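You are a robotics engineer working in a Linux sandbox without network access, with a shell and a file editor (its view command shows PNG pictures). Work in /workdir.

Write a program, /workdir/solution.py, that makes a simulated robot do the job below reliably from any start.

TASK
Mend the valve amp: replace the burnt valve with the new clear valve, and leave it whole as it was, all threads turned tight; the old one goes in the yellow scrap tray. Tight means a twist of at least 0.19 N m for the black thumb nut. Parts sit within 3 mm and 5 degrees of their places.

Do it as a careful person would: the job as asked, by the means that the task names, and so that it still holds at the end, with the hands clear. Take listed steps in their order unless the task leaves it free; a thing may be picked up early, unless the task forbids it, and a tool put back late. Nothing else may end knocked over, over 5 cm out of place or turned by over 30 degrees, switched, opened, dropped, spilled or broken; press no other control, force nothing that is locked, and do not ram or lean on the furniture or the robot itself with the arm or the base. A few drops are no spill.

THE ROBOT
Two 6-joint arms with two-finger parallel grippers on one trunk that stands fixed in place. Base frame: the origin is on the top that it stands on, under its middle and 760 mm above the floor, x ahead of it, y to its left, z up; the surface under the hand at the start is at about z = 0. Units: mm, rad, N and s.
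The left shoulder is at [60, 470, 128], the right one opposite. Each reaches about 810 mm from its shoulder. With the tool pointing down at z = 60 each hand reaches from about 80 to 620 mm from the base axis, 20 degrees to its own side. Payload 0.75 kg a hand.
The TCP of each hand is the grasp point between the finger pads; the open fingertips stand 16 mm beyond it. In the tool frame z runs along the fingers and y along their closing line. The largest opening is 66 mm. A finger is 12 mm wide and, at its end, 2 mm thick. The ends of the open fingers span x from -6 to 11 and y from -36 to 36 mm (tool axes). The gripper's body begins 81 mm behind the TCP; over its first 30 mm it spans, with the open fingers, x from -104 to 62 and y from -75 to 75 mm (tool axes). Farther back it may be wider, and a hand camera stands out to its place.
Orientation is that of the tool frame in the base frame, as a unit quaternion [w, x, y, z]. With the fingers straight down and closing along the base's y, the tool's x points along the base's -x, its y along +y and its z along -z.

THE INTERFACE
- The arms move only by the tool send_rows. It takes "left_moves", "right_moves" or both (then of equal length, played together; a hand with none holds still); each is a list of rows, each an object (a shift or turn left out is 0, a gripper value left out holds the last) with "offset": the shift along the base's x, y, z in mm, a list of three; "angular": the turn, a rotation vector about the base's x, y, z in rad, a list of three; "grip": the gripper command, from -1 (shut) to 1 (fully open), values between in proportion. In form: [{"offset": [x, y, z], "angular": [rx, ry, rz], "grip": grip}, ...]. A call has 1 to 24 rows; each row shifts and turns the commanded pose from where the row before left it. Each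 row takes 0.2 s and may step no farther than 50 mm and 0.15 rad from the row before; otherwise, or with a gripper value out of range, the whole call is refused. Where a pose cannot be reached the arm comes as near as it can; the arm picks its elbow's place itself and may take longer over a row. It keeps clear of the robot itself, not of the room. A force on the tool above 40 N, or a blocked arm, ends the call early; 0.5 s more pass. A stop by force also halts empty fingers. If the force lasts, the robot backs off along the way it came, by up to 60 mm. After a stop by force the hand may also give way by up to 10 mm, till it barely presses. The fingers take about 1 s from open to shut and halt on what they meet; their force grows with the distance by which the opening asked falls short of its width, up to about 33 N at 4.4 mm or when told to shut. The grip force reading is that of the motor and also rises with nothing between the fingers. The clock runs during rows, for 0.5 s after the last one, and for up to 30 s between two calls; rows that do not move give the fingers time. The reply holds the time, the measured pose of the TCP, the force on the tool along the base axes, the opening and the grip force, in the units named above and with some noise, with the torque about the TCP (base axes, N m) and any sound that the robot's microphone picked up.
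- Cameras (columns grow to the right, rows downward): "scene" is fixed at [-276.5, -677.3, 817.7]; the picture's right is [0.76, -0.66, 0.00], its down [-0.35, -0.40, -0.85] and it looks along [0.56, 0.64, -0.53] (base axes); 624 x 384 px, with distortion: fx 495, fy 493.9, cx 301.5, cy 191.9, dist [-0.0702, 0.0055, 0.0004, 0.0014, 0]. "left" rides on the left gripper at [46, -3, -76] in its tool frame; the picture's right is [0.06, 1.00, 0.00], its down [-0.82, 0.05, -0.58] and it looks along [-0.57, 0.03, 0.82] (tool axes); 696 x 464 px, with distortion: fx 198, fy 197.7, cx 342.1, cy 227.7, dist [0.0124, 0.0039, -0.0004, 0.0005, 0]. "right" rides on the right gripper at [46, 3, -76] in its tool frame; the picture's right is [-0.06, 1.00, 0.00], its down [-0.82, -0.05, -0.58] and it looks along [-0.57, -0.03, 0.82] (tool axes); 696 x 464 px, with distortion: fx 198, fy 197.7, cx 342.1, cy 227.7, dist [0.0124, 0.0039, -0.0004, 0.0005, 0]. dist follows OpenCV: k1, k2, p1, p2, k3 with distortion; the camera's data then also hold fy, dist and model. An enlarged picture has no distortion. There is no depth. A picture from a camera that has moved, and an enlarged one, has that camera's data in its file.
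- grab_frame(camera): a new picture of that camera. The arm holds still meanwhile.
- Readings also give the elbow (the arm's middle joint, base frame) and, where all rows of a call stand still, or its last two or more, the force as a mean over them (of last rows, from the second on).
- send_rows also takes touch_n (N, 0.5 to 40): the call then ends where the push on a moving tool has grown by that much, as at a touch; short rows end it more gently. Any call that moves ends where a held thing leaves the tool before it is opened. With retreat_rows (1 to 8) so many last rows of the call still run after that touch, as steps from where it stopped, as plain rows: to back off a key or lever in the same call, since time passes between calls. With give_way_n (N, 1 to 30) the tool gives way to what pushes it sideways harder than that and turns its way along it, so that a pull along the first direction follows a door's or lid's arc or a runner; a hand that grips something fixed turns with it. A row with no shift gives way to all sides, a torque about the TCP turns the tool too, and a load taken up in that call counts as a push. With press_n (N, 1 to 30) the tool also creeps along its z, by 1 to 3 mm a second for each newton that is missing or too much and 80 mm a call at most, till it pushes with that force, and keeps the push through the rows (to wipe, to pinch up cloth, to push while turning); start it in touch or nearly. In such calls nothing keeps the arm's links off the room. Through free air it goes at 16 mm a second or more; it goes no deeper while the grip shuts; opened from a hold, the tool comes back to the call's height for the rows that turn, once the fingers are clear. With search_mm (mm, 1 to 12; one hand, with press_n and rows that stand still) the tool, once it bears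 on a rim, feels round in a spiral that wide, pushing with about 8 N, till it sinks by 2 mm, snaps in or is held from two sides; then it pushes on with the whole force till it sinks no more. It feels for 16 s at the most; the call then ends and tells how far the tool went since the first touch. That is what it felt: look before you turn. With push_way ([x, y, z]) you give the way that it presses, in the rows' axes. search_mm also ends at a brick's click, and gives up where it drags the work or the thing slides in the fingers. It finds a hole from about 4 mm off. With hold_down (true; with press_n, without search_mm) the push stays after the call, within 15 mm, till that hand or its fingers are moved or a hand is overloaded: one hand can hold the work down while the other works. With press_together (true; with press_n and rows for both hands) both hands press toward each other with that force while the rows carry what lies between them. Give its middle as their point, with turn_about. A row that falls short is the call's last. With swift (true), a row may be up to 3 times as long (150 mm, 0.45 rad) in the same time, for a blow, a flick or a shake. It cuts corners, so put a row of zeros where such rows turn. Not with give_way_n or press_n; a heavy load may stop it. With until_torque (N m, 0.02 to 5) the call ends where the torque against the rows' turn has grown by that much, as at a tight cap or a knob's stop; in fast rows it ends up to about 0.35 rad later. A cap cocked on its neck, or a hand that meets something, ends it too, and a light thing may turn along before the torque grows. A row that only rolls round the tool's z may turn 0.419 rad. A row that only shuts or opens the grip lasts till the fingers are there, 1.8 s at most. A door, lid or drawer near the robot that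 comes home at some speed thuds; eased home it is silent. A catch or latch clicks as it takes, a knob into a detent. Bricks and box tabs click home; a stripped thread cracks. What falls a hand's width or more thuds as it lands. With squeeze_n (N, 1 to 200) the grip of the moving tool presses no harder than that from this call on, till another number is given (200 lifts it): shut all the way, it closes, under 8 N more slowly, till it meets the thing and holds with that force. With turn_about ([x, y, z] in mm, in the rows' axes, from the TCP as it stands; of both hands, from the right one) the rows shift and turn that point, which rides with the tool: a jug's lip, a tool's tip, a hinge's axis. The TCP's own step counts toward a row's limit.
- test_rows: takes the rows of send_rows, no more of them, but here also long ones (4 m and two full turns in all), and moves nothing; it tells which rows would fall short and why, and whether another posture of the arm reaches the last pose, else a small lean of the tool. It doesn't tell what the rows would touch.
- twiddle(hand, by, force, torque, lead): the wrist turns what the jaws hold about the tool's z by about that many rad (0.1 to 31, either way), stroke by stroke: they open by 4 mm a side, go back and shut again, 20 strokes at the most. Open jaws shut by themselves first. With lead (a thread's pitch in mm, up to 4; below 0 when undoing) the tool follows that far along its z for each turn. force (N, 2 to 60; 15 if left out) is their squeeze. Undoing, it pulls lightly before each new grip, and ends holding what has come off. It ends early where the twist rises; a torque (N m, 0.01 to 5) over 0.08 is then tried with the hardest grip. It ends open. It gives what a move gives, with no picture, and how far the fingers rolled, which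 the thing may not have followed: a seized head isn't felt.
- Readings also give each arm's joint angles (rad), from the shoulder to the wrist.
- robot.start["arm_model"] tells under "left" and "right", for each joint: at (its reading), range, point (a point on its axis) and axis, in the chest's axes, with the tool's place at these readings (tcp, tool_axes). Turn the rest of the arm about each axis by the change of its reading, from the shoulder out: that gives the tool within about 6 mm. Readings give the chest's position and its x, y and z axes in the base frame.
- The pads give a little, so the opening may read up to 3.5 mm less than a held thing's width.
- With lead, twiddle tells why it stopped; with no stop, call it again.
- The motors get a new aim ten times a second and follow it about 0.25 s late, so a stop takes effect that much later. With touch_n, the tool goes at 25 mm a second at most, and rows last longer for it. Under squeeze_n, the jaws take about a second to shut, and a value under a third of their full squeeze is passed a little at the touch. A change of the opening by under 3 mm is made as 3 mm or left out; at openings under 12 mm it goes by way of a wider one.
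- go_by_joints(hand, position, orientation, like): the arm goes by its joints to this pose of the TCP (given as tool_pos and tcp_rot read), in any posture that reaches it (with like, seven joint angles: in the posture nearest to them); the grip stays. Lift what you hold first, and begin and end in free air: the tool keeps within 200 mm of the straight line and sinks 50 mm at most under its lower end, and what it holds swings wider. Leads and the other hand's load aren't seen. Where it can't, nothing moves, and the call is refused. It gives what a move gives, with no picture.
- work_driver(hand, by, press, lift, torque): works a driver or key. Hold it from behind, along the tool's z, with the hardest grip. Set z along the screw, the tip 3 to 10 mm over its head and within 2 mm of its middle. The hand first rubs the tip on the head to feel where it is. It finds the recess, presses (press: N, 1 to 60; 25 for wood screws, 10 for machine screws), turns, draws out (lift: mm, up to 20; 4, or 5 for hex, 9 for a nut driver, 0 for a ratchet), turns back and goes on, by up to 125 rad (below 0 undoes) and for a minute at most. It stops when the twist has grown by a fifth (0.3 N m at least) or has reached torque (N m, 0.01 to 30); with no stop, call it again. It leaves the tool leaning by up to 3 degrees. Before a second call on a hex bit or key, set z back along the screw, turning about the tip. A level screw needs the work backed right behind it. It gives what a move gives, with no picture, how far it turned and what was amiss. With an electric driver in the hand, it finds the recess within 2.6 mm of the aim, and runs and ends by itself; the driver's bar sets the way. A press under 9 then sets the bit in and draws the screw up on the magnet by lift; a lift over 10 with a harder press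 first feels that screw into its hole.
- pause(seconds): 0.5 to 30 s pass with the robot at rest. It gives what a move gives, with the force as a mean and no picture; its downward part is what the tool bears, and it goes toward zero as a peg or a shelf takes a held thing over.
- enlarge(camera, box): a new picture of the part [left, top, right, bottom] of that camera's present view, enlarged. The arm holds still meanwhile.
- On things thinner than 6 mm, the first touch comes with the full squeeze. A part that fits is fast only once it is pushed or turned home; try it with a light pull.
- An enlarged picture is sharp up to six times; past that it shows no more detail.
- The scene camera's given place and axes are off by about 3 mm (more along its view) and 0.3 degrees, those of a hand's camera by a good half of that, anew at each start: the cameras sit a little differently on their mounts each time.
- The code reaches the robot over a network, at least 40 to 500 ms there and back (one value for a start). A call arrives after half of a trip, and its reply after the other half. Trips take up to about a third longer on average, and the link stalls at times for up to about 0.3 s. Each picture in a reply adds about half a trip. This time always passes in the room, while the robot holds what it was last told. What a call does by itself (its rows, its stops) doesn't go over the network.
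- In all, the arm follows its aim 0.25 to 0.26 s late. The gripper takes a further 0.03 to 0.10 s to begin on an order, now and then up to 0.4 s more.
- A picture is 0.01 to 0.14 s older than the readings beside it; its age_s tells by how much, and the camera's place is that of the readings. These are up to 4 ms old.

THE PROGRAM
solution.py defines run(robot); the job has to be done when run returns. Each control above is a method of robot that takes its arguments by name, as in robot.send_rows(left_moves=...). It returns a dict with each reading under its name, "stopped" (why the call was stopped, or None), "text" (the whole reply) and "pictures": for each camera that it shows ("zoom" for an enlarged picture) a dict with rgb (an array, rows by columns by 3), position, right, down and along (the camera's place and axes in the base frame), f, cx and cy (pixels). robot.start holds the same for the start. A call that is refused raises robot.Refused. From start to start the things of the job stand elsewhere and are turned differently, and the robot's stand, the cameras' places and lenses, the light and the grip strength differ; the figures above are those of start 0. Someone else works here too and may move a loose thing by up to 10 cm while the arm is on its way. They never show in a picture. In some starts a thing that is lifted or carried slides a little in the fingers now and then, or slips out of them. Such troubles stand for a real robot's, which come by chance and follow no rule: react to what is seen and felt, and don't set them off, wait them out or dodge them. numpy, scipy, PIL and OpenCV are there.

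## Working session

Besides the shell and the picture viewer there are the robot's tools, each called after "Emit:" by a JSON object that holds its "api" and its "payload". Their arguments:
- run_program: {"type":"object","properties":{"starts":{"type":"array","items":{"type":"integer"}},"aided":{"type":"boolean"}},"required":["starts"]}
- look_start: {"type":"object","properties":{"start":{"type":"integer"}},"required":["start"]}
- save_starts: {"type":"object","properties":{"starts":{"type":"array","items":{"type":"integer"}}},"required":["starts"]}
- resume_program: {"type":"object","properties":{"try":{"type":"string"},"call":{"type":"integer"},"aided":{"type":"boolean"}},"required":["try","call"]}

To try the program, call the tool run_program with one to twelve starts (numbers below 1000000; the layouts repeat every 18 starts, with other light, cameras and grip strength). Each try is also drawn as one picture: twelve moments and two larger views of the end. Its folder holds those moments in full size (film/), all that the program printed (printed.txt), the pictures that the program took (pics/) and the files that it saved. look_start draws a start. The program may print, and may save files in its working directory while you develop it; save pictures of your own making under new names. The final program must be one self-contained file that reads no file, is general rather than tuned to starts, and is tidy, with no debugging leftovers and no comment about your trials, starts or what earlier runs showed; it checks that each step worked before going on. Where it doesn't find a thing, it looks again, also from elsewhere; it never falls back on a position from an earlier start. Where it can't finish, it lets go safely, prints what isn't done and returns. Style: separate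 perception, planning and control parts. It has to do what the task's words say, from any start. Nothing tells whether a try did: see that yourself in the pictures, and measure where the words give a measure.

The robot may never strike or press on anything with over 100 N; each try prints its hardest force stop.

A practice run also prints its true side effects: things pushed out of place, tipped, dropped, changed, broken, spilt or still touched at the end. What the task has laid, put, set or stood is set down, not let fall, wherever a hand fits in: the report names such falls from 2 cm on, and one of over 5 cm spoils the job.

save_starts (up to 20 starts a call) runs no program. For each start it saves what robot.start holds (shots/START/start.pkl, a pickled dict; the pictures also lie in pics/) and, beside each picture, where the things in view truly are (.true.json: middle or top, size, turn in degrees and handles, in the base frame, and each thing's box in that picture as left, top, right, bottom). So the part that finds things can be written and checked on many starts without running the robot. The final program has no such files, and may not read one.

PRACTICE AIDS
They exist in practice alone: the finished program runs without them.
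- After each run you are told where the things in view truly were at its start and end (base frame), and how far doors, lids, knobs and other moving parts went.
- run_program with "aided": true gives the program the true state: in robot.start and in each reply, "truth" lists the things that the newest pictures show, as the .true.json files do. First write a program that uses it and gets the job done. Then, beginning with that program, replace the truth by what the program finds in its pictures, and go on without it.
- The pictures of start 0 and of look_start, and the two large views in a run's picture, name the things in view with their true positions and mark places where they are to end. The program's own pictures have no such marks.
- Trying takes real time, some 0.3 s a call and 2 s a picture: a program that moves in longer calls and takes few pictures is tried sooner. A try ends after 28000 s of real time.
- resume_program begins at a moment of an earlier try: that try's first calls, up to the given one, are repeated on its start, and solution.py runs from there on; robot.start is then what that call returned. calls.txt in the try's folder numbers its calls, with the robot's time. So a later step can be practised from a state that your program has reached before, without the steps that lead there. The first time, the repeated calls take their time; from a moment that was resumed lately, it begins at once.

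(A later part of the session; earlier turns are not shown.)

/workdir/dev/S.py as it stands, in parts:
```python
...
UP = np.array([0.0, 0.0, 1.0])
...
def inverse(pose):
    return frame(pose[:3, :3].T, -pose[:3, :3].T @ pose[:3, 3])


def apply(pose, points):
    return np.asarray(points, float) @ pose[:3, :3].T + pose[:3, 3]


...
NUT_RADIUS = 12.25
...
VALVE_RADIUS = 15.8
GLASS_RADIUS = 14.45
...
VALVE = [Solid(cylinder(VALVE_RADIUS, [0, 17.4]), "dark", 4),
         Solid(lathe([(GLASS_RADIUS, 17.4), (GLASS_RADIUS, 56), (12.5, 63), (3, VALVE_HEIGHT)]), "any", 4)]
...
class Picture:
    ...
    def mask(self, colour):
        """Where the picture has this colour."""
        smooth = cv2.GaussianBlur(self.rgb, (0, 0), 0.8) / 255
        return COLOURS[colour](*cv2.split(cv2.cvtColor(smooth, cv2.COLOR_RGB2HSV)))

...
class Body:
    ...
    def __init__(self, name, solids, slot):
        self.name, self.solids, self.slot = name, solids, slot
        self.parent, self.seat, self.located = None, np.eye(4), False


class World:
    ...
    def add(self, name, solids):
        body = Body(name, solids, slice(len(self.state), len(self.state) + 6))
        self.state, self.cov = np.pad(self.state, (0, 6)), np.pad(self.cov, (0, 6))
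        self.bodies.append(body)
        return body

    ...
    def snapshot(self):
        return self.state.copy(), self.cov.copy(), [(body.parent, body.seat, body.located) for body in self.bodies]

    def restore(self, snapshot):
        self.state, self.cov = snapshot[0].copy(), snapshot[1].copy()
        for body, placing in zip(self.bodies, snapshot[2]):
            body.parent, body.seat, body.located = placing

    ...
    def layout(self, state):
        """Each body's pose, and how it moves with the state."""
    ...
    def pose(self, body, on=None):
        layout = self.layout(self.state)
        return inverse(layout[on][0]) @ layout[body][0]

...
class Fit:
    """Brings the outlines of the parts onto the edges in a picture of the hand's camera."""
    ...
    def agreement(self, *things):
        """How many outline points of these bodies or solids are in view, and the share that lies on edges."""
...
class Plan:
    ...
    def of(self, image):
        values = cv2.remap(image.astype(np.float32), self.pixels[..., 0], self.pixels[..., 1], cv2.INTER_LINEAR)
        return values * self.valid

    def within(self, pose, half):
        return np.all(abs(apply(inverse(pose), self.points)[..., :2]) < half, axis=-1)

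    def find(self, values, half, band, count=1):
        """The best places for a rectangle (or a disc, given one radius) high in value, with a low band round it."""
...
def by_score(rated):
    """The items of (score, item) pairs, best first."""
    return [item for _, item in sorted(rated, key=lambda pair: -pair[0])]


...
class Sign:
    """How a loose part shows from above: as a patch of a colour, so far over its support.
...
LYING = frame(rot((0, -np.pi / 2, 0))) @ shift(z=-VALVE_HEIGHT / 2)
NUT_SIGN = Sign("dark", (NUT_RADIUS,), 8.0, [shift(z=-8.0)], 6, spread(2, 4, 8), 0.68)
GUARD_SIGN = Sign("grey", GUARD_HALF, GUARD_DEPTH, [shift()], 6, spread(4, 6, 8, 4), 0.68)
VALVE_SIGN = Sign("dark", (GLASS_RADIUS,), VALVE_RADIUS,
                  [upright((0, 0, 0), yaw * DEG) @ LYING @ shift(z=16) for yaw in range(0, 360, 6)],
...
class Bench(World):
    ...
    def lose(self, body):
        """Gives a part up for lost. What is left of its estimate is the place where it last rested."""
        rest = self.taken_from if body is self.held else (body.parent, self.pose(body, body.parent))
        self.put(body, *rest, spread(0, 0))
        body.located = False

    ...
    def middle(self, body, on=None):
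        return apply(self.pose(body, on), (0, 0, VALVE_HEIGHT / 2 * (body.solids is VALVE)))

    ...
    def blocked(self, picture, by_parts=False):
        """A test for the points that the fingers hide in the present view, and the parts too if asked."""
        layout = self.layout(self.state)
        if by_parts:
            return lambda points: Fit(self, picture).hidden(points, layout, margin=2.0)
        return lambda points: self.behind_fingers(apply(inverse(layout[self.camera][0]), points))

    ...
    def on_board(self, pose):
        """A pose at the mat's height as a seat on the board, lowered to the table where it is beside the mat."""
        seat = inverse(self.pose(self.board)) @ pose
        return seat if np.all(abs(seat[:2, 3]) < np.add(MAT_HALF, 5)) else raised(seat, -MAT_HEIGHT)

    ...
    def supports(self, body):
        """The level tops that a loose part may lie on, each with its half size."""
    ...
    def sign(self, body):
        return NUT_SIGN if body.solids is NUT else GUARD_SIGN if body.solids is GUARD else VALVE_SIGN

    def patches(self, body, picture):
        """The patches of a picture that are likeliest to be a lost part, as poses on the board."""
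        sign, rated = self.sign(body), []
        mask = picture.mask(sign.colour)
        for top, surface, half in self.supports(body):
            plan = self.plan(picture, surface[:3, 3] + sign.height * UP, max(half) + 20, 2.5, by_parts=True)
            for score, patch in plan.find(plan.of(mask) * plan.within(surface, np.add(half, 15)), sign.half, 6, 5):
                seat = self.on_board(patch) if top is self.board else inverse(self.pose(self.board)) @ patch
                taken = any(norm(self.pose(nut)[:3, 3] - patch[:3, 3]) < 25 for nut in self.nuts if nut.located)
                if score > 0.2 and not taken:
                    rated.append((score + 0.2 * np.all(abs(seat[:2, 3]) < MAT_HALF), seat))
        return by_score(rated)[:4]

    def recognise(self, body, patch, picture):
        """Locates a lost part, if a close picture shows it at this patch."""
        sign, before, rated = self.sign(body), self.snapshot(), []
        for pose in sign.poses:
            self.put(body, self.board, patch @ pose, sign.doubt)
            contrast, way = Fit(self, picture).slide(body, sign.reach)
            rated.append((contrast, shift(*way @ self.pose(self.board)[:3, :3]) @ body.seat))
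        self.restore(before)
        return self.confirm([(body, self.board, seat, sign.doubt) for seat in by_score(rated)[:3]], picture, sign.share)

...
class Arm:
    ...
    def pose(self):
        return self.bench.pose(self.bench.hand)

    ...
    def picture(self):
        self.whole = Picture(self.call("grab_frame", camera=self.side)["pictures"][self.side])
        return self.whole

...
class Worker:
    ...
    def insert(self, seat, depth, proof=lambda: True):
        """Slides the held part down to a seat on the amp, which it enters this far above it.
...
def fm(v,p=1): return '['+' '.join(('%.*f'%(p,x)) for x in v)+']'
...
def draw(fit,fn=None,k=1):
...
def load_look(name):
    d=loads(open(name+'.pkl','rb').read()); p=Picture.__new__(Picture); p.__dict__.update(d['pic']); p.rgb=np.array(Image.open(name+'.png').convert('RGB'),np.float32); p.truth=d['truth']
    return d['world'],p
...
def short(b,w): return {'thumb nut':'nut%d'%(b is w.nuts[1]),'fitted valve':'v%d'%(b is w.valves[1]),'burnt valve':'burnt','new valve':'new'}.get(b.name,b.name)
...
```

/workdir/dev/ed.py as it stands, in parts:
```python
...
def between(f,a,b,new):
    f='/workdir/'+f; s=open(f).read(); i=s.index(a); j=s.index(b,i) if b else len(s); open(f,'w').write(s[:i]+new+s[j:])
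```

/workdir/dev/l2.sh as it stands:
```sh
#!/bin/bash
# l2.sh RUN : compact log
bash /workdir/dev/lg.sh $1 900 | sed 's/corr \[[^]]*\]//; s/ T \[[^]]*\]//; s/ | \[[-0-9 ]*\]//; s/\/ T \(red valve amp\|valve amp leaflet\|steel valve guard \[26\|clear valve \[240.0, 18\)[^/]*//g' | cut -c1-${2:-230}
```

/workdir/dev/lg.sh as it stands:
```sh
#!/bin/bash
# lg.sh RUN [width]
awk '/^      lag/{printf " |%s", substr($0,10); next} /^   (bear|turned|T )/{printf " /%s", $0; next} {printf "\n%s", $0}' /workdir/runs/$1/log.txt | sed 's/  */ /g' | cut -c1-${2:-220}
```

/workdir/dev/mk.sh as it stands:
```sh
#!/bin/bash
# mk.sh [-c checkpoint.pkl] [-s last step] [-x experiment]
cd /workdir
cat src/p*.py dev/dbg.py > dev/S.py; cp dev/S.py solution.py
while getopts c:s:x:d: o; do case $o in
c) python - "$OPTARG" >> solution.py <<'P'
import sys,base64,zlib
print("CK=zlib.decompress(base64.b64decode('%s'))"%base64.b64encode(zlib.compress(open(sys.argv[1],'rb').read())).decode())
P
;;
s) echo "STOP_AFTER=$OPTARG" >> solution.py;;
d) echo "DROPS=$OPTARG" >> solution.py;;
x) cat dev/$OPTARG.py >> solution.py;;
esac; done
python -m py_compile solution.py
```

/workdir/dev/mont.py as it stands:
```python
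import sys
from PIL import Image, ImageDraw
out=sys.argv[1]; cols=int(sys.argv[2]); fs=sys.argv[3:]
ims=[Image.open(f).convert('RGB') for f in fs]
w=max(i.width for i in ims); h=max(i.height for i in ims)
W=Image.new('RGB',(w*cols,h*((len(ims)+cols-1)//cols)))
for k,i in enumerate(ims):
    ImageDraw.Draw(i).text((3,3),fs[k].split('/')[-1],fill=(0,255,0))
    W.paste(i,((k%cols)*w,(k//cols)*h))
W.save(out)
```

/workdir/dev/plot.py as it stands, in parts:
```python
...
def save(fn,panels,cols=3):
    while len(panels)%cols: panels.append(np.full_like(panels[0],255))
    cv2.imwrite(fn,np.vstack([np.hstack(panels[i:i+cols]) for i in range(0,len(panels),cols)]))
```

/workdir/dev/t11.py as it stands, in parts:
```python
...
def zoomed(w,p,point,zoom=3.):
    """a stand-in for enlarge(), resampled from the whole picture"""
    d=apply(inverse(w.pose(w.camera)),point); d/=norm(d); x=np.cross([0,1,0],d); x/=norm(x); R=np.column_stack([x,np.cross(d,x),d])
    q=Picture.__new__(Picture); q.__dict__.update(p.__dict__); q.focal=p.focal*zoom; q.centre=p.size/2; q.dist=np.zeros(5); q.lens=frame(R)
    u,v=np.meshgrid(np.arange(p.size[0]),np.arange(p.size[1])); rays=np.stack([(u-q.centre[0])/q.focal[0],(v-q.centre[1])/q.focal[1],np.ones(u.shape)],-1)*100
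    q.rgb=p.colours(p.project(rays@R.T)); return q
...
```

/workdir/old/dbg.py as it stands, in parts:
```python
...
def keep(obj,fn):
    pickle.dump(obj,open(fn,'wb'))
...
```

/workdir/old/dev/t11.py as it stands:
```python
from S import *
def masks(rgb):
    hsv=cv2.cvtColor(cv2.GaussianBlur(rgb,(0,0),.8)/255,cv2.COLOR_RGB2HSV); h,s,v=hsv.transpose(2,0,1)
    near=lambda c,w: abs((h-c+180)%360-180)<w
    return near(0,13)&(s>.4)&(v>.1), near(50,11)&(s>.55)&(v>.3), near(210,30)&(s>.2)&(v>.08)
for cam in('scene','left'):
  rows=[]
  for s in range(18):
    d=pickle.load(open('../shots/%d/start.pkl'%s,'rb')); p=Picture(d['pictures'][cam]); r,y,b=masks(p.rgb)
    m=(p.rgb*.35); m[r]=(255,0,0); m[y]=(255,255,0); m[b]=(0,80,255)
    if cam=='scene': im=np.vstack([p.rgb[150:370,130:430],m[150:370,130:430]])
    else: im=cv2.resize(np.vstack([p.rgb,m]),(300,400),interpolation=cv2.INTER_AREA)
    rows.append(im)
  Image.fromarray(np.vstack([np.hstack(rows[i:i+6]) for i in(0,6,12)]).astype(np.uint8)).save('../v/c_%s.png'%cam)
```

View /tmp/a.png

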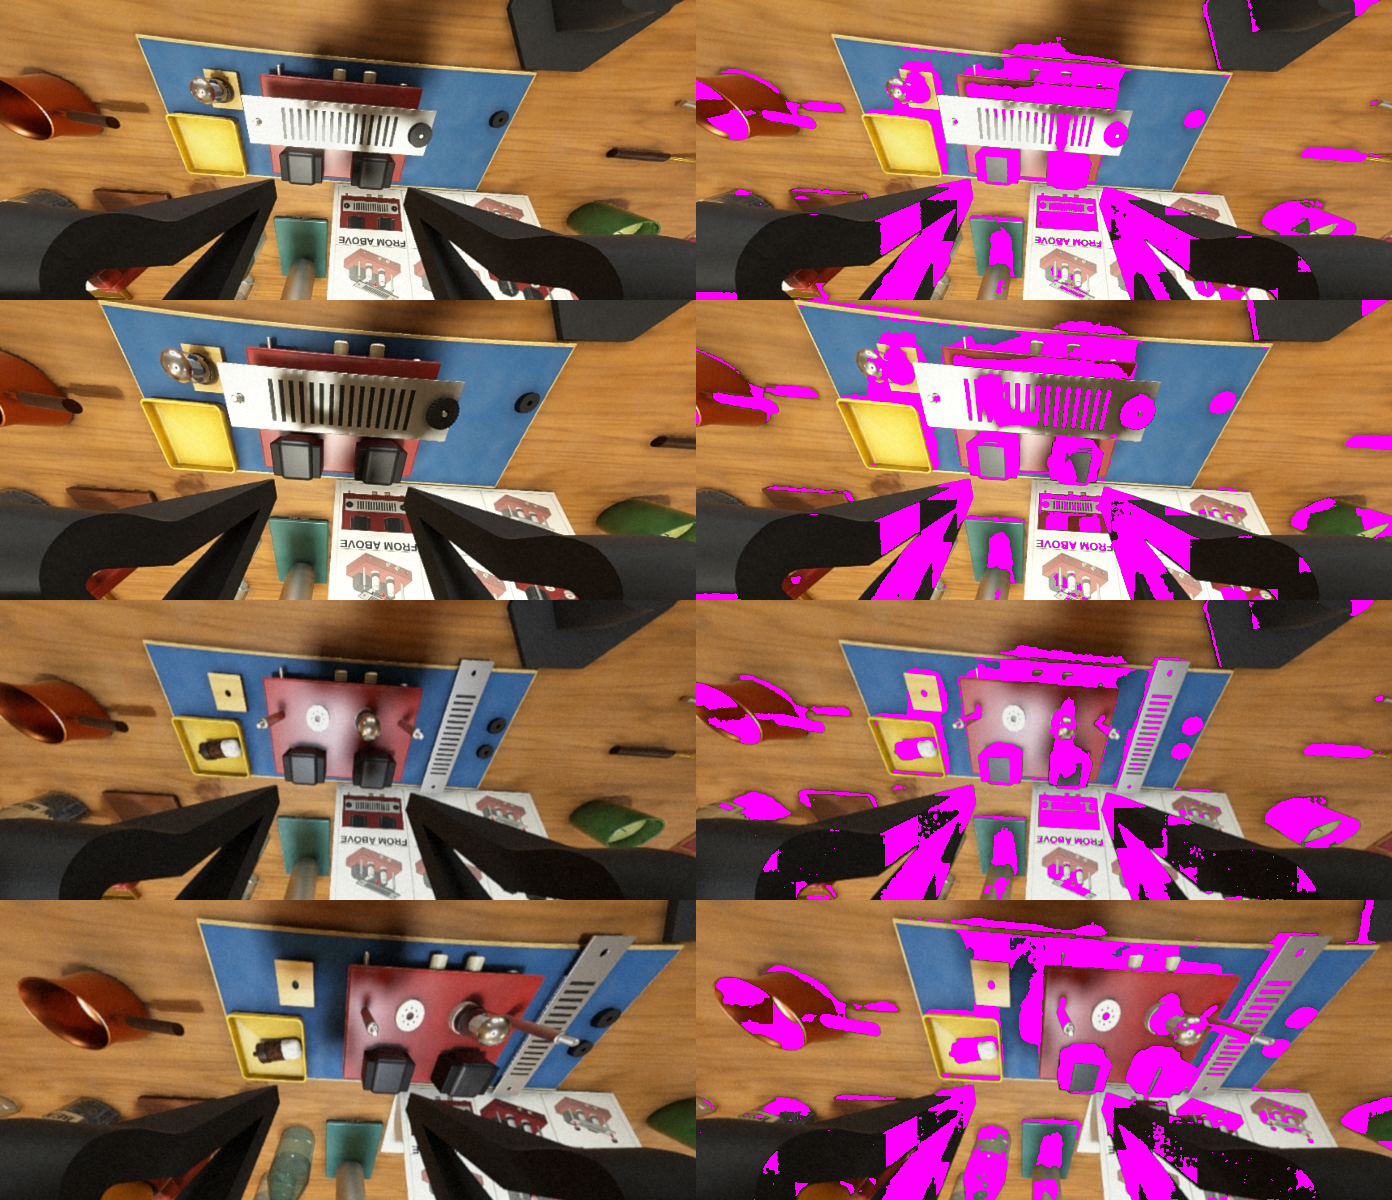

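```bash
cd /workdir && cat dev/t11.py; cat > dev/t18.py <<'E'
import sys; sys.path.insert(0,'dev'); from S import *
w,p=load_look('runs/039_start112/L082s'); body=w.nuts[0]; sign=w.sign(body); mask=p.mask('dark'); ims=[]
for top,surface,half in w.supports(body):
    plan=w.plan(p,surface[:3,3]+sign.height*UP,max(half)+20,2.5,by_parts=True)
    v=plan.of(mask)*plan.within(surface,np.add(half,15))
    print(top.name,[(round(s,2),fm(q[:3,3],0)) for s,q in plan.find(v,sign.half,6,8)])
    im=np.dstack([v*255,v*255,np.maximum(v*255,~plan.valid*120)]).astype(np.uint8); ims.append(np.pad(im,((0,380-len(im)),(0,2),(0,0))))
Image.fromarray(cv2.resize(np.hstack(ims),None,fx=2,fy=2)).save('/tmp/a.png')
E
python dev/t18.py
```

```text
import sys; sys.path.insert(0,'/workdir/dev'); from S import *
import glob,time
def zoomed(w,p,point,zoom=3.):
    """a stand-in for enlarge(), resampled from the whole picture"""
    d=apply(inverse(w.pose(w.camera)),point); d/=norm(d); x=np.cross([0,1,0],d); x/=norm(x); R=np.column_stack([x,np.cross(d,x),d])
    q=Picture.__new__(Picture); q.__dict__.update(p.__dict__); q.focal=p.focal*zoom; q.centre=p.size/2; q.dist=np.zeros(5); q.lens=frame(R)
    u,v=np.meshgrid(np.arange(p.size[0]),np.arange(p.size[1])); rays=np.stack([(u-q.centre[0])/q.focal[0],(v-q.centre[1])/q.focal[1],np.ones(u.shape)],-1)*100
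    q.rgb=p.colours(p.project(rays@R.T)); return q
if __name__=='__main__':
  shows=Fit.shows; last={}
  def sh(f,b,*a): last['a']=f.agreement(b); last['f']=draw(f); last['m']=f.world.middle(b); return shows(f,b,*a)
  Fit.shows=sh; ims=[]
  for f in sorted(glob.glob(sys.argv[1]))[:int(sys.argv[2])]:
    w,p=load_look(f[:-4]); b=[b for b in w.bodies if b.solids and not b.located][0]; out=[]; t=time.time()
    for patch in w.patches(b,p):
        pt=(w.pose(w.board)@patch)[:3,3]; snap=w.snapshot(); r=w.recognise(b,patch,zoomed(w,p,pt)); out.append('%s%s%d/%.2f'%('OK'*r,fm(last['m'],0),*last['a'])); w.restore(snap)
        if last['a'][1]>0.6: ims.append(last['f'][132:332,248:448])
    print(f[-9:-4],short(b,w),*out,'%.0fs'%(time.time()-t))
  ims+=[0*ims[0]]*(-len(ims)%7); Image.fromarray(np.vstack([np.hstack(ims[i:i+7]) for i in range(0,len(ims),7)])).save('v/m.png')
board [(0.6, '[180 269 20]'), (0.45, '[513 369 20]'), (0.45, '[253 -28 20]'), (0.45, '[510 267 20]'), (0.45, '[245 -78 20]'), (0.43, '[278 -241 20]'), (0.43, '[275 -293 20]'), (0.43, '[510 177 20]')]
amp [(0.4, '[183 127 70]'), (0.4, '[210 62 70]'), (0.25, '[208 252 70]'), (0.2, '[183 65 70]'), (0.2, '[210 102 70]'), (0.18, '[183 105 70]'), (0.17, '[330 137 70]'), (0.17, '[335 160 70]')]
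guard [(0.5, '[267 121 161]'), (0.49, '[237 39 161]'), (0.45, '[272 206 161]'), (0.41, '[207 221 161]'), (0.38, '[207 41 161]'), (0.37, '[207 89 161]'), (0.36, '[264 41 161]'), (0.36, '[269 91 161]')]
tray [(0.45, '[250 -35 24]'), (0.37, '[245 -75 24]'), (0.1, '[255 -112 24]'), (0.05, '[335 -35 24]'), (0.05, '[297 -35 24]'), (0.04, '[277 -25 24]'), (0.0, '[305 -65 24]'), (0.0, '[307 -115 24]')]
```

View /tmp/a.png

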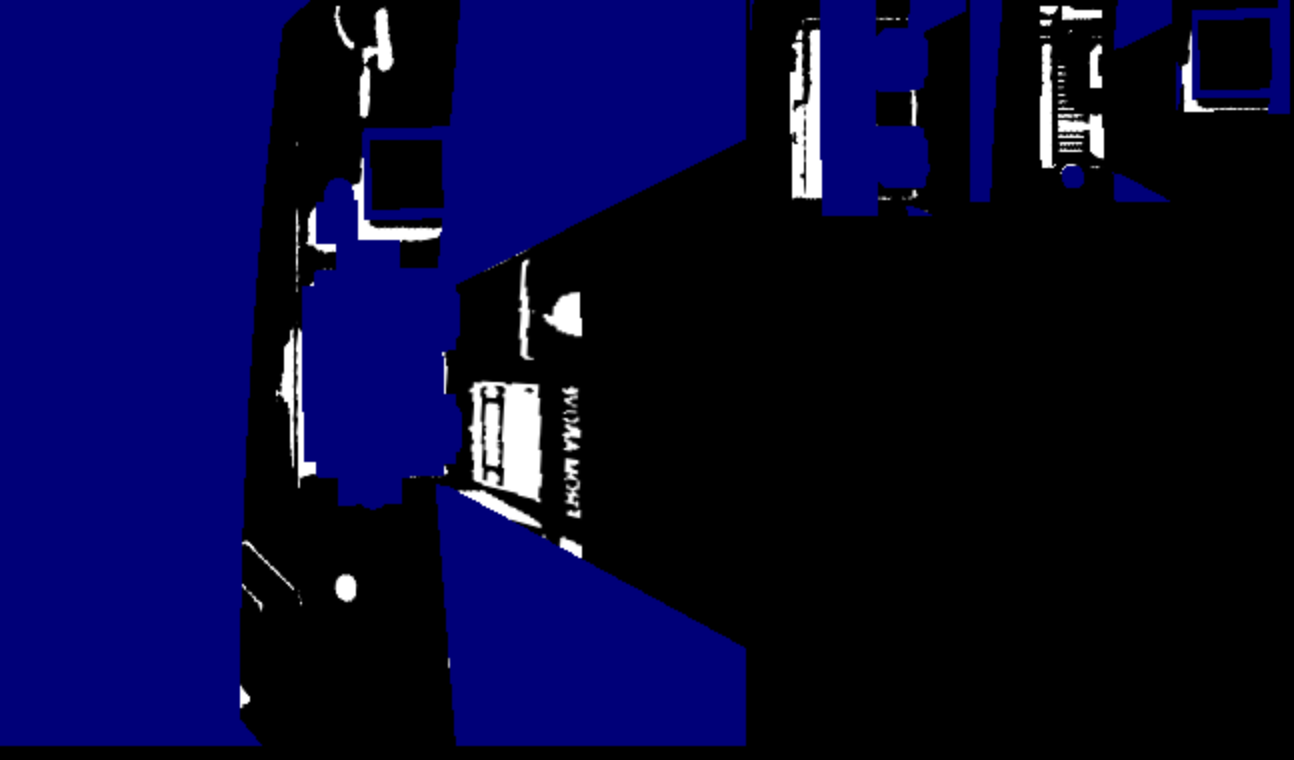

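```bash
cd /workdir && python - <<'E'
import sys; sys.path.insert(0,'dev'); from ed import *
between('src/p3_search.py','    def patches(self, body, picture):','    def recognise','''    def patches(self, body, picture):
        """The patches of a picture that are likeliest to be a lost part, as poses on the board."""
        sign, rated = self.sign(body), []
        mask, hidden = picture.mask(sign.colour), self.blocked(picture, by_parts=True)
        for top, surface, half in self.supports(body):
            plan = self.plan(picture, surface[:3, 3] + sign.height * UP, max(half) + max(sign.half) + 20, 2.5)
            for score, patch in plan.find(plan.of(mask), sign.half, 6, 40):
                point = patch[:3, 3]
                if score > 0.15 and np.all(abs(apply(inverse(surface), point)[:2]) < half) and not hidden(point[None]):
                    seat = self.on_board(patch) if top is self.board else inverse(self.pose(self.board)) @ patch
                    rated.append((score - norm((point - body.last_seen)[:2]) / 1000, seat))
        return by_score(rated)[:4]

''')
sub('src/p3_search.py','Sign("dark", (NUT_RADIUS,)','Sign("dark", (NUT_RADIUS + 3,)')
sub('src/p3_search.py','Sign("dark", (GLASS_RADIUS,)','Sign("dark", (VALVE_RADIUS + 3,)')
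sub('src/p3_search.py','''        rest = self.taken_from if''','''        body.last_seen = self.middle(body)
        rest = self.taken_from if''')
sub('src/p3_perception.py','''self.parent, self.seat, self.located = None, np.eye(4), False
''','''self.parent, self.seat, self.located, self.last_seen = None, np.eye(4), False, np.zeros(3)
''')
E
bash dev/mk.sh; ls runs/03[3-9]*/*s.pkl | wc -l; cat > dev/t18.py <<'E'
import sys,glob; sys.path.insert(0,'dev'); from S import *
import S
for f in sorted(glob.glob('runs/03[3-9]*/L???s.pkl')):
    w,p=load_look(f[:-4]); lost=[b for b in w.bodies if b.solids and not b.located]; b=lost[-1] if lost[-1] is w.spare else lost[0]
    b.last_seen=w.middle(b); keep=[]; o=by_score
    S.by_score=lambda r: (keep.extend(sorted(r,key=lambda x:-x[0])),o(r))[1]
    w.patches(b,p); S.by_score=o
    T=[t['centre'] for t in p.truth or [] if b.name.split()[-1] in t['name'] and 'centre' in t and 'amp' not in t['name'] and t['centre'][2]<100 and ('guard' in t['name'])==(b is w.guard)]
    print(f[5:-4],short(b,w),T,['%.2f%s'%(s,fm((w.pose(w.board)@q)[:3,3],0)) for s,q in keep[:6]])
E
python dev/t18.py
```

```text
43
034_start17/L208s burnt [[220.0, -35.0, 54.0], [266.0, 62.0, 76.0]] ['0.52[263 60 78]', '0.50[278 185 78]', '0.43[177 120 27]', '0.38[177 170 27]', '0.35[272 415 27]', '0.32[232 412 27]']
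034_start17/L215s burnt [[220.0, -35.0, 54.0], [266.0, 62.0, 76.0]] ['0.45[452 207 16]', '0.45[450 270 16]', '0.44[267 65 78]', '0.36[227 120 78]', '0.34[272 415 27]', '0.32[232 412 27]']
034_start17/L222s burnt [[220.0, -35.0, 54.0], [266.0, 62.0, 76.0]] ['0.52[213 187 78]', '0.48[260 82 78]', '0.38[232 412 27]', '0.34[462 200 16]', '0.29[477 280 16]', '0.27[335 300 27]']
034_start17/L229s burnt [[220.0, -35.0, 54.0], [266.0, 62.0, 76.0]] ['0.53[257 22 27]', '0.41[180 -35 27]', '0.39[272 410 27]', '0.39[235 407 27]', '0.39[190 25 27]', '0.38[285 72 78]']
034_start17/L236s burnt [[220.0, -35.0, 54.0], [266.0, 62.0, 76.0]] ['0.46[265 65 78]', '0.43[365 187 27]', '0.41[435 267 16]', '0.39[435 210 16]', '0.34[397 182 16]', '0.32[272 415 27]']
035_start17/L232s new [[278.0, -43.0, 41.0], [336.0, -70.0, 30.0]] ['0.62[263 -50 31]', '0.52[338 -85 31]', '0.51[337 -85 27]', '0.28[280 195 78]', '0.25[277 -240 16]', '0.25[310 -33 31]']
036_start101/L420s nut1 [[293.0, 415.0, 17.0]] ['0.79[294 418 19]', '0.25[462 301 8]', '0.19[217 214 69]', '0.17[242 174 160]', '0.16[447 186 8]', '0.16[409 178 8]']
036_start101/L427s nut1 [[293.0, 415.0, 17.0]] ['0.47[227 431 19]', '0.40[422 411 8]', '0.34[199 433 19]', '0.34[449 313 8]', '0.34[414 476 8]', '0.34[154 503 8]']
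036_start102/L269s new [[267.0, 79.0, 77.0], [307.0, -78.0, 31.0]] ['0.48[318 -97 30]', '0.47[319 -100 26]', '0.45[262 48 76]', '0.45[280 178 76]', '0.43[272 413 26]', '0.42[182 118 26]']
036_start102/L276s new [[267.0, 79.0, 77.0], [307.0, -78.0, 31.0]] ['0.48[320 -99 30]', '0.47[280 98 76]', '0.47[319 -102 26]', '0.41[457 205 15]', '0.40[272 413 26]', '0.38[457 273 15]']
036_start102/L283s new [[267.0, 79.0, 77.0], [307.0, -78.0, 31.0]] ['0.42[229 413 26]', '0.37[205 181 76]', '0.34[162 185 15]', '0.34[262 103 76]', '0.31[262 -42 26]', '0.31[477 208 15]']
036_start102/L290s new [[267.0, 79.0, 77.0], [307.0, -78.0, 31.0]] ['0.55[277 21 26]', '0.50[182 88 26]', '0.48[315 -92 30]', '0.48[317 -92 26]', '0.46[244 21 26]', '0.42[274 408 26]']
036_start102/L297s new [[267.0, 79.0, 77.0], [307.0, -78.0, 31.0]] ['0.54[277 98 76]', '0.50[318 -99 30]', '0.49[319 -102 26]', '0.46[439 266 15]', '0.46[369 186 26]', '0.38[439 206 15]']
036_start102/L316s new [[267.0, 78.0, 76.0], [307.0, -78.0, 31.0]] ['0.52[322 -98 30]', '0.52[323 -101 26]', '0.47[264 46 76]', '0.42[286 194 76]', '0.41[273 414 26]', '0.41[266 -34 26]']
037_start17/L208s burnt [[220.0, -35.0, 54.0], [264.0, 63.0, 76.0]] ['0.51[260 60 78]', '0.47[277 185 78]', '0.45[177 117 27]', '0.35[272 415 27]', '0.32[235 412 27]', '0.30[442 195 16]']
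037_start17/L215s burnt [[220.0, -35.0, 54.0], [264.0, 63.0, 76.0]] ['0.48[450 197 16]', '0.42[255 60 78]', '0.41[450 270 16]', '0.39[282 82 78]', '0.35[227 120 78]', '0.35[272 415 27]']
037_start17/L222s burnt [[220.0, -35.0, 54.0], [264.0, 63.0, 76.0]] ['0.54[212 185 78]', '0.50[260 85 78]', '0.38[232 412 27]', '0.36[460 200 16]', '0.35[462 267 16]', '0.27[332 297 27]']
037_start17/L229s burnt [[220.0, -35.0, 54.0], [264.0, 63.0, 76.0]] ['0.52[255 22 27]', '0.40[190 25 27]', '0.39[232 410 27]', '0.39[272 410 27]', '0.37[285 72 78]', '0.37[177 -35 27]']
038_start105/L233s new [[65.0, 9.0, 16.0], [308.0, -71.0, 31.0]] ['0.60[294 -96 32]', '0.59[295 -98 28]', '0.41[240 -33 28]', '0.30[163 164 28]', '0.29[268 189 79]', '0.28[255 -246 17]']
038_start105/L240s new [[65.0, 9.0, 16.0], [308.0, -71.0, 31.0]] ['0.60[258 17 29]', '0.58[289 -88 32]', '0.57[290 -88 29]', '0.50[160 -48 29]', '0.48[225 17 29]', '0.42[235 -48 29]']
038_start105/L247s new [[65.0, 9.0, 16.0], [308.0, -71.0, 31.0]] ['0.53[188 22 29]', '0.51[53 32 18]', '0.41[155 27 29]', '0.41[235 -51 29]', '0.33[233 -263 18]', '0.30[468 69 18]']
038_start105/L254s new [[65.0, 9.0, 16.0], [308.0, -71.0, 31.0]] ['0.59[291 -88 32]', '0.58[293 -96 28]', '0.54[298 17 28]', '0.50[233 79 79]', '0.42[235 -33 28]', '0.39[255 22 28]']
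038_start105/L261s new [[65.0, 9.0, 16.0], [308.0, -71.0, 31.0]] ['0.58[295 -101 28]', '0.57[294 -98 32]', '0.37[253 -248 17]', '0.30[235 -66 28]', '0.27[495 74 17]', '0.26[275 -28 28]']
038_start105/L268s new [[65.0, 9.0, 16.0], [308.0, -71.0, 31.0]] ['0.44[235 -38 28]', '0.36[203 182 79]', '0.33[53 34 17]', '0.30[480 74 17]', '0.29[230 409 28]', '0.21[443 202 17]']
038_start105/L275s new [[65.0, 9.0, 16.0], [308.0, -71.0, 31.0]] ['0.61[294 -98 32]', '0.61[293 -101 28]', '0.34[420 257 17]', '0.32[350 177 28]', '0.27[420 172 17]', '0.27[420 204 17]']
038_start105/L282s new [[65.0, 9.0, 16.0], [308.0, -71.0, 31.0]] ['0.56[294 -98 32]', '0.55[295 -101 28]', '0.30[303 339 28]', '0.29[298 336 41]', '0.27[205 37 79]', '0.25[430 177 17]']
038_start105/L289s new [[65.0, 9.0, 16.0], [308.0, -71.0, 31.0]] ['0.49[240 -31 28]', '0.45[233 -63 28]', '0.42[205 -6 28]', '0.31[193 342 28]', '0.28[193 37 79]', '0.26[191 339 41]']
038_start105/L296s new [[65.0, 9.0, 16.0], [308.0, -71.0, 31.0]] ['0.57[294 -98 32]', '0.56[293 -101 28]', '0.39[420 179 17]', '0.35[244 -28 32]', '0.28[420 259 17]', '0.19[408 -201 17]']
038_start105/L303s new [[65.0, 9.0, 16.0], [308.0, -71.0, 31.0]] ['0.55[298 -103 28]', '0.54[296 -98 32]', '0.50[243 -23 28]', '0.41[238 37 79]', '0.35[220 197 79]', '0.27[195 262 28]']
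038_start105/L310s new [[65.0, 9.0, 16.0], [308.0, -71.0, 31.0]] ['0.45[230 -68 28]', '0.41[218 194 79]', '0.25[460 229 17]', '0.14[410 297 17]', '0.13[448 302 17]', '0.13[385 329 17]']
038_start105/L317s new [[65.0, 9.0, 16.0], [308.0, -71.0, 31.0]] ['0.32[228 262 28]', '0.21[470 447 17]', '0.19[283 417 28]', '0.14[430 347 17]', '0.11[385 327 17]', '0.10[413 302 17]']
039_start112/L082s nut0 [[229.0, 419.0, 17.0]] ['0.48[255 -26 20]', '0.44[230 419 20]', '0.41[213 64 70]', '0.39[245 -76 20]', '0.34[285 -24 20]', '0.31[205 154 70]']
039_start112/L089s nut0 [[229.0, 419.0, 17.0]] ['0.52[275 21 20]', '0.46[247 21 20]', '0.39[180 -46 20]', '0.39[210 89 70]', '0.38[213 242 70]', '0.38[210 129 70]']
039_start112/L096s nut0 [[229.0, 419.0, 17.0]] ['0.52[227 59 70]', '0.47[202 21 20]', '0.38[155 29 9]', '0.37[212 89 70]', '0.36[227 414 20]', '0.36[255 -36 20]']
039_start112/L103s nut0 [[229.0, 419.0, 17.0]] ['0.50[234 111 161]', '0.45[229 416 20]', '0.42[242 -81 20]', '0.39[252 -36 20]', '0.36[297 -24 20]', '0.31[200 67 70]']
039_start112/L110s nut0 [[229.0, 419.0, 17.0]] ['0.52[267 22 20]', '0.52[229 81 161]', '0.49[225 24 20]', '0.34[247 -41 20]', '0.28[280 -231 9]', '0.22[400 182 9]']
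039_start112/L117s nut0 [[229.0, 419.0, 17.0]] ['0.46[212 65 70]', '0.45[254 -31 20]', '0.45[226 181 161]', '0.45[227 417 20]', '0.32[212 92 70]', '0.29[207 172 70]']
039_start112/L124s nut0 [[229.0, 419.0, 17.0]] ['0.43[227 417 20]', '0.35[359 184 20]', '0.34[249 -36 20]', '0.31[392 174 9]', '0.28[432 259 9]', '0.23[439 214 9]']
039_start112/L140s nut0 [[194.0, 344.0, 17.0]] ['0.75[191 342 21]', '0.18[399 312 10]', '0.17[233 182 162]', '0.17[459 295 10]', '0.14[504 370 10]', '0.13[399 172 10]']
039_start114/L432s nut1 [[190.0, 409.0, 17.0]] ['0.80[199 409 20]', '0.25[471 302 9]', '0.23[248 173 161]', '0.19[216 155 70]', '0.14[414 177 9]', '0.13[471 182 9]']
039_start114/L439s nut1 [[190.0, 409.0, 17.0]] ['0.56[201 414 20]', '0.48[234 429 20]', '0.41[164 504 9]', '0.40[424 477 9]', '0.38[431 409 9]', '0.35[516 462 9]']
039_start114/L446s nut1 [[190.0, 409.0, 17.0]] ['0.51[486 462 9]', '0.50[306 422 20]', '0.40[421 409 9]', '0.33[439 312 9]', '0.32[401 512 9]', '0.32[411 474 9]']
039_start114/L453s nut1 [[190.0, 409.0, 17.0]] ['0.58[164 499 9]', '0.35[211 267 20]', '0.32[431 477 9]', '0.31[441 412 9]', '0.30[479 309 9]', '0.25[409 334 9]']
```

```bash
cd /workdir && bash dev/l2.sh 039_start114 260 | sed -n '627,690p' | cut -c1-260; python - <<'E'
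import sys; sys.path.insert(0,'/workdir/dev'); from S import *
import glob
fs=['L421','L432s','L433c','L434c','L439s','L440c','L453s','L458c']
import os
print(sorted(os.path.basename(f) for f in glob.glob('/workdir/runs/039_start114/L4[3-6]*.png')))
E
```

```text
== STEP 10 screw the second thumb nut tight call 430
- spot
#431 look board:74/0.96 amp:94/0.90 guard:208/0.92 nut0:34/0.59 | hand [-17.2 2.3 313.8 0.3 0.1 0.1] 
 not shown nut1 47/0.00
 patches nut1 ['[281 123 161]', '[218 156 161]', '[269 -28 20]', '[267 -31 24]']
 not shown nut1 80/0.31
 not shown nut1 76/0.32
 not shown nut1 43/0.26
 not shown nut1 41/0.29
- travel
#437 10r [21.1 241.3 -38.4] 0.01 t 585.2 p [274.7 396.7 291.0] J6 0.436 F [2.1 -1.5 2.8] op 66.0 0.0
- spot
#438 look board:73/0.97 amp:100/0.84 guard:156/0.97 | hand [8.0 244.2 280.2 0.0 -0.7 -0.3] 
 not shown nut1 59/0.00
 patches nut1 ['[281 261 161]', '[334 -106 24]', '[336 -110 20]', '[234 217 70]']
 not shown nut1 81/0.35
 not shown nut1 40/0.38
 not shown nut1 32/0.38
 not shown nut1 33/0.30
- travel
#444 5r [74.0 -3.2 0.0] 0.00 t 590.0 p [344.6 394.1 290.0] J6 0.370 F [-4.3 -0.5 -2.1] op 66.0 0.0
- spot
#445 look board:58/0.97 amp:61/0.89 | hand [78.3 242.1 278.9 -0.1 -0.1 0.3] 
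 not shown nut1 59/0.00
 patches nut1 ['[246 272 20]', '[331 277 70]', '[256 277 70]', '[326 242 70]']
 not shown nut1 32/0.31
 not shown nut1 64/0.33
 not shown nut1 64/0.39
 not shown nut1 30/0.50
- travel
#451 8r [-166.2 3.9 -4.6] -0.00 t 594.9 p [181.8 399.2 288.6] J6 0.634 F [1.8 -0.3 3.3] op 66.0 0.1
- spot
#452 look board:90/0.97 amp:32/0.53 guard:33/0.97 v1:9/0.56 | hand [-86.7 245.2 277.5 -0.2 -0.2 -0.2] 
 not shown nut1 57/0.00
 patches nut1 ['[194 190 70]', '[194 230 70]', '[194 412 20]', '[194 150 70]']
 not shown nut1 59/0.37
 not shown nut1 59/0.39
 confirm True [200.1 410.7 11.1 1.9 -5.9 0.0] mid [200.1 410.7 11.1] / T black thumb nut [190.0, 409.0, 17.0] -113.0 0 / T black thumb nut [240.0, 58.0, 158.0] -131.0 0
 offset nut1 174.3 -142.3 6.3
- reach
- travel
#457 11r [12.7 14.3 -228.0] -0.52 t 600.5 p [192.9 412.4 61.9] J6 0.164 F [0.9 0.5 2.1] op 66.0 0.0
#458 1r [0.0 0.0 0.0] 0.00 g40 t 601.8 p [192.4 412.6 60.9] J6 0.164 F [1.0 0.4 2.1] op 40.0 0.2
#459 look board:48/1.00 amp:17/0.76 nut1:59/0.85 | hand [-73.7 257.6 49.4 2.0 -5.6 -29.6] 
#460 look board:22/1.00 nut1:159/0.87 | hand [-73.8 257.5 49.3 2.0 -5.7 -29.5] 
#461 2r [-2.4 0.8 -15.4] -0.02 t 603.4 p [189.6 413.8 46.4] J6 0.066 F [1.0 -1.5 1.2] op 40.0 0.0
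#462 3r [1.1 0.0 -16.8] 0.01 t 604.7 p [190.7 413.2 29.8] J6 0.065 F [0.7 -1.1 2.5] op 40.0 0.1
#463 look board:38/1.00 amp:23/0.91 nut1:72/0.88 | hand [-74.4 258.7 18.0 0.8 -2.7 -31.0] 
#464 2r [0.8 -2.2 2.9] 0.00 t 606.0 p [189.3 414.0 29.6] J6 0.075 F [1.4 0.7 -3.1] op 40.0 0.0
#465 2r [1.5 -0.8 -0.2] -0.01 t 607.0 p [189.3 412.9 29.4] J6 0.058 F [-2.4 1.0 -0.7] op 40.0 0.1
#466 2r [0.4 0.6 -0.1] 0.01 t 608.0 p [190.0 413.2 29.3] J6 0.068 F [-1.4 1.2 0.2] op 40.0 0.1
 settled [0.3 0.1 0.7 0.1 0.1 0.1] beside 0.34 sag [-0 -1 -11 2 -1 -5] play [7 7 8 1 2 4]
#467 1r [0.0 0.0 0.0] 0.00 g0 squeeze_n=22 t 609.4 p [190.8 413.0 29.3] J6 0.070 F [-2.3 0.2 0.0] op 23.9 19.0
- lift
#468 2r [3.0 -2.1 7.9] -0.01 t 610.5 p [192.0 412.4 34.8] J6 0.068 F [-0.1 0.4 -2.7] op 23.9 19.3
#469 2r [0.7 -0.3 20.8] -0.00 t 611.5 p [193.9 412.0 55.2] J6 0.063 F [-0.4 -0.4 -2.9] op 23.9 19.3
#470 look board:39/1.00 nut1:46/0.98 | hand [-71.6 257.4 43.7 1.0 -2.8 -30.8]  | held [-71.0 257.9 25.6 1.1 -2.8 -0.8] grip [0.3 -0.1 18.1 -0.1 -0.1 -30.0] / T black thumb nut [193.0, 408.0, 44.0] -112.0 1
- insert
- travel
#471 12r [46.0 -165.7 149.5] -0.25 t 614.8 p [241.0 248.0 202.1] J6 0.201 F [-2.5 2.4 -0.9] op 23.9 19.4
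#472 look board:49/1.00 amp:67/0.85 guard:26/0.92 nut1:46/0.87 | hand [-27.6 91.9 190.8 0.4 0.3 -45.3]  | held [-27.8 92.2 172.6 0.5 0.4 -15.3] grip [0.1 -0.1 18.3 -0.1 -0.1 -30.0] / T black thumb nut [237.0, 242.0, 190.0] -127.0 3
#473 look board:25/0.64 amp:131/0.71 guard:54/0.87 nut1:121/0.94 | hand [-27.9 91.8 190.7 0.5 0.3 -45.3]  | held [-28.1 92.1 172.6 0.8 0.9 -15.3] grip [0.0 -0.1 18.1 -0.3 -0.6 -30.0] / T black thumb nut [237.0, 242.0, 190.0] -127.0 3
#474 3r [3.2 5.7 -12.2] 0.02 t 616.9 p [245.4 248.2 192.3] J6 0.199 F [1.7 -1.4 1.7] op 23.9 19.2
#475 look board:48/1.00 amp:81/0.86 guard:26/0.69 nut1:46/0.80 | hand [-23.4 91.9 181.1 -0.8 -0.7 -44.7]  | held [-23.3 91.8 162.8 -0.4 -0.2 -14.6] grip [-0.0 -0.1 18.4 -0.3 -0.6 -30.0] / T black thumb nut [241.0, 242.0, 180.0] -126.0 2
['L430d.png', 'L431.png', 'L432c.png', 'L432s.png', 'L433c.png', 'L434c.png', 'L435c.png', 'L436c.png', 'L438.png', 'L439c.png', 'L439s.png', 'L440c.png', 'L441c.png', 'L442c.png', 'L443c.png', 'L445.png', 'L446c.png', 'L446s.png', 'L447c.png', 'L448c.png', 'L449c.png', 'L450c.png', 'L452.png', 'L453c.png', 'L453s.png', 'L454c.png', 'L455c.png', 'L456c.png', 'L459.png', 'L460.png', 'L463.png']
```

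```bash
cd /workdir && cat > dev/t19.py <<'E'
import sys,glob; sys.path.insert(0,'dev'); from S import *
from t11 import zoomed
shows=Fit.shows; last={}
def sh(f,b,*a): last['a']=f.agreement(b); last['f']=draw(f); last['m']=apply(f.world.layout(f.state)[b][0],(0,0,34*(b.solids is VALVE))); return shows(f,b,*a)
Fit.shows=sh; ims=[]
for f in sorted(glob.glob(sys.argv[1]))[int(sys.argv[2])::2]:
    w,p=load_look(f[:-4]); lost=[b for b in w.bodies if b.solids and not b.located]; b=lost[-1] if lost[-1] is w.spare else lost[0]
    b.last_seen=w.middle(b); out=[]
    T=[np.array(t['centre']) for t in p.truth or [] if b.name.split()[-1] in t['name'] and 'centre' in t and 'amp' not in t['name'] and t['centre'][2]<100 and ('guard' in t['name'])==(b is w.guard) and ('burnt' in t['name'])==('burnt' in b.name)]
    for patch in w.patches(b,p):
        pt=(w.pose(w.board)@patch)[:3,3]; snap=w.snapshot(); r=w.recognise(b,patch,zoomed(w,p,pt)); d=min(norm(t-last['m']) for t in T); w.restore(snap)
        out.append('%s%s%d/%.2f'%('OK '*r,'TRUE(%d) '%d if d<25 else '',*last['a']))
        if r or d<25: ims.append(last['f'][132:332,248:448])
    print(f[5:-4],short(b,w),' | '.join(out),flush=True)
ims+=[0*ims[0]]*(-len(ims)%7); Image.fromarray(np.vstack([np.hstack(ims[i:i+7]) for i in range(0,len(ims),7)])).save('/tmp/m%s.png'%sys.argv[2])
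E
(python dev/t19.py 'runs/03[4-9]*/L???s.pkl' 0 > /tmp/o0 & python dev/t19.py 'runs/03[4-9]*/L???s.pkl' 1 > /tmp/o1; wait); sort /tmp/o0 /tmp/o1; python dev/mont.py /tmp/a.png 1 /tmp/m0.png /tmp/m1.png
```

```text
034_start17/L208s burnt OK TRUE(5) 72/0.60 | 36/0.44 | 28/0.57 | 27/0.59
034_start17/L215s burnt 58/0.40 | 50/0.44 | OK TRUE(6) 86/0.67 | 87/0.29
034_start17/L222s burnt 56/0.20 | TRUE(6) 54/0.28 | 41/0.27 | 45/0.53
034_start17/L229s burnt 38/0.37 | 61/0.43 | 37/0.30 | 42/0.33
034_start17/L236s burnt OK TRUE(5) 88/0.66 | 68/0.29 | 55/0.36 | 61/0.36
035_start17/L232s new TRUE(18) 52/0.31 | 35/0.51 | 32/0.50 | 34/0.38
036_start101/L420s nut1 OK TRUE(6) 47/0.91 | 43/0.19 | 61/0.11 | 81/0.30
036_start101/L427s nut1 59/0.07 | 51/0.24 | 57/0.11 | 49/0.20
036_start102/L269s new 53/0.57 | 54/0.65 | TRUE(6) 63/0.37 | 39/0.46
036_start102/L276s new 60/0.52 | 37/0.38 | 57/0.51 | 56/0.38
036_start102/L283s new 43/0.28 | 69/0.28 | 42/0.14 | TRUE(18) 65/0.25
036_start102/L290s new 40/0.42 | 33/0.55 | 71/0.61 | 68/0.59
036_start102/L297s new 52/0.54 | 61/0.67 | 60/0.72 | 63/0.30
036_start102/L316s new 54/0.54 | 52/0.60 | TRUE(9) 49/0.24 | 28/0.32
037_start17/L208s burnt OK TRUE(6) 66/0.56 | 34/0.29 | 29/0.52 | 48/0.31
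037_start17/L215s burnt 56/0.38 | OK TRUE(6) 86/0.69 | 55/0.36 | OK TRUE(6) 86/0.69
037_start17/L222s burnt 66/0.30 | TRUE(15) 50/0.20 | 41/0.32 | 44/0.36
037_start17/L229s burnt 38/0.39 | 60/0.30 | 42/0.29 | 30/0.30
038_start105/L233s new 54/0.63 | 54/0.57 | 36/0.53 | 29/0.52
038_start105/L240s new 40/0.38 | 70/0.49 | 66/0.50 | 74/0.35
038_start105/L247s new 71/0.37 | TRUE(15) 69/0.52 | 69/0.29 | 53/0.40
038_start105/L254s new 73/0.58 | 72/0.69 | 38/0.39 | 82/0.15
038_start105/L261s new 59/0.68 | 59/0.69 | 47/0.23 | 41/0.44
038_start105/L268s new 32/0.50 | 40/0.30 | TRUE(17) 65/0.38 | 47/0.15
038_start105/L275s new 60/0.67 | 60/0.63 | 64/0.33 | 73/0.37
038_start105/L282s new 47/0.68 | 50/0.70 | 56/0.39 | 73/0.37
038_start105/L289s new 36/0.42 | 36/0.42 | 51/0.37 | 69/0.33
038_start105/L296s new 52/0.75 | 50/0.78 | 47/0.30 | 52/0.31
038_start105/L303s new 35/0.63 | 41/0.61 | 18/0.39 | 35/0.20
038_start105/L310s new 19/0.32 | 3/1.00 | 38/0.32 | 48/0.27
038_start105/L317s new 37/0.51 | 57/0.32 | 71/0.31 | 64/0.28
039_start112/L082s nut0 41/0.24 | OK TRUE(5) 47/0.87 | 44/0.27 | 38/0.03
039_start112/L089s nut0 50/0.06 | 49/0.08 | 60/0.12 | 69/0.10
039_start112/L096s nut0 40/0.07 | 48/0.06 | 58/0.07 | 65/0.17
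039_start112/L103s nut0 93/0.29 | OK TRUE(4) 50/0.94 | 34/0.12 | 35/0.34
039_start112/L110s nut0 47/0.04 | 100/0.23 | 41/0.05 | 42/0.14
039_start112/L117s nut0 65/0.25 | 35/0.43 | 88/0.17 | OK TRUE(4) 49/0.90
039_start112/L124s nut0 OK TRUE(5) 50/0.96 | 61/0.16 | 28/0.18 | 55/0.24
039_start112/L140s nut0 OK TRUE(5) 51/0.94 | 47/0.13 | 81/0.21 | 44/0.20
039_start114/L432s nut1 OK TRUE(10) 47/0.85 | 43/0.19 | 81/0.25 | 58/0.17
039_start114/L439s nut1 TRUE(9) 59/0.68 | 59/0.12 | 54/0.20 | 52/0.37
039_start114/L446s nut1 52/0.29 | 61/0.05 | 54/0.30 | 46/0.26
039_start114/L453s nut1 56/0.20 | 33/0.30 | 47/0.21 | 47/0.26
```

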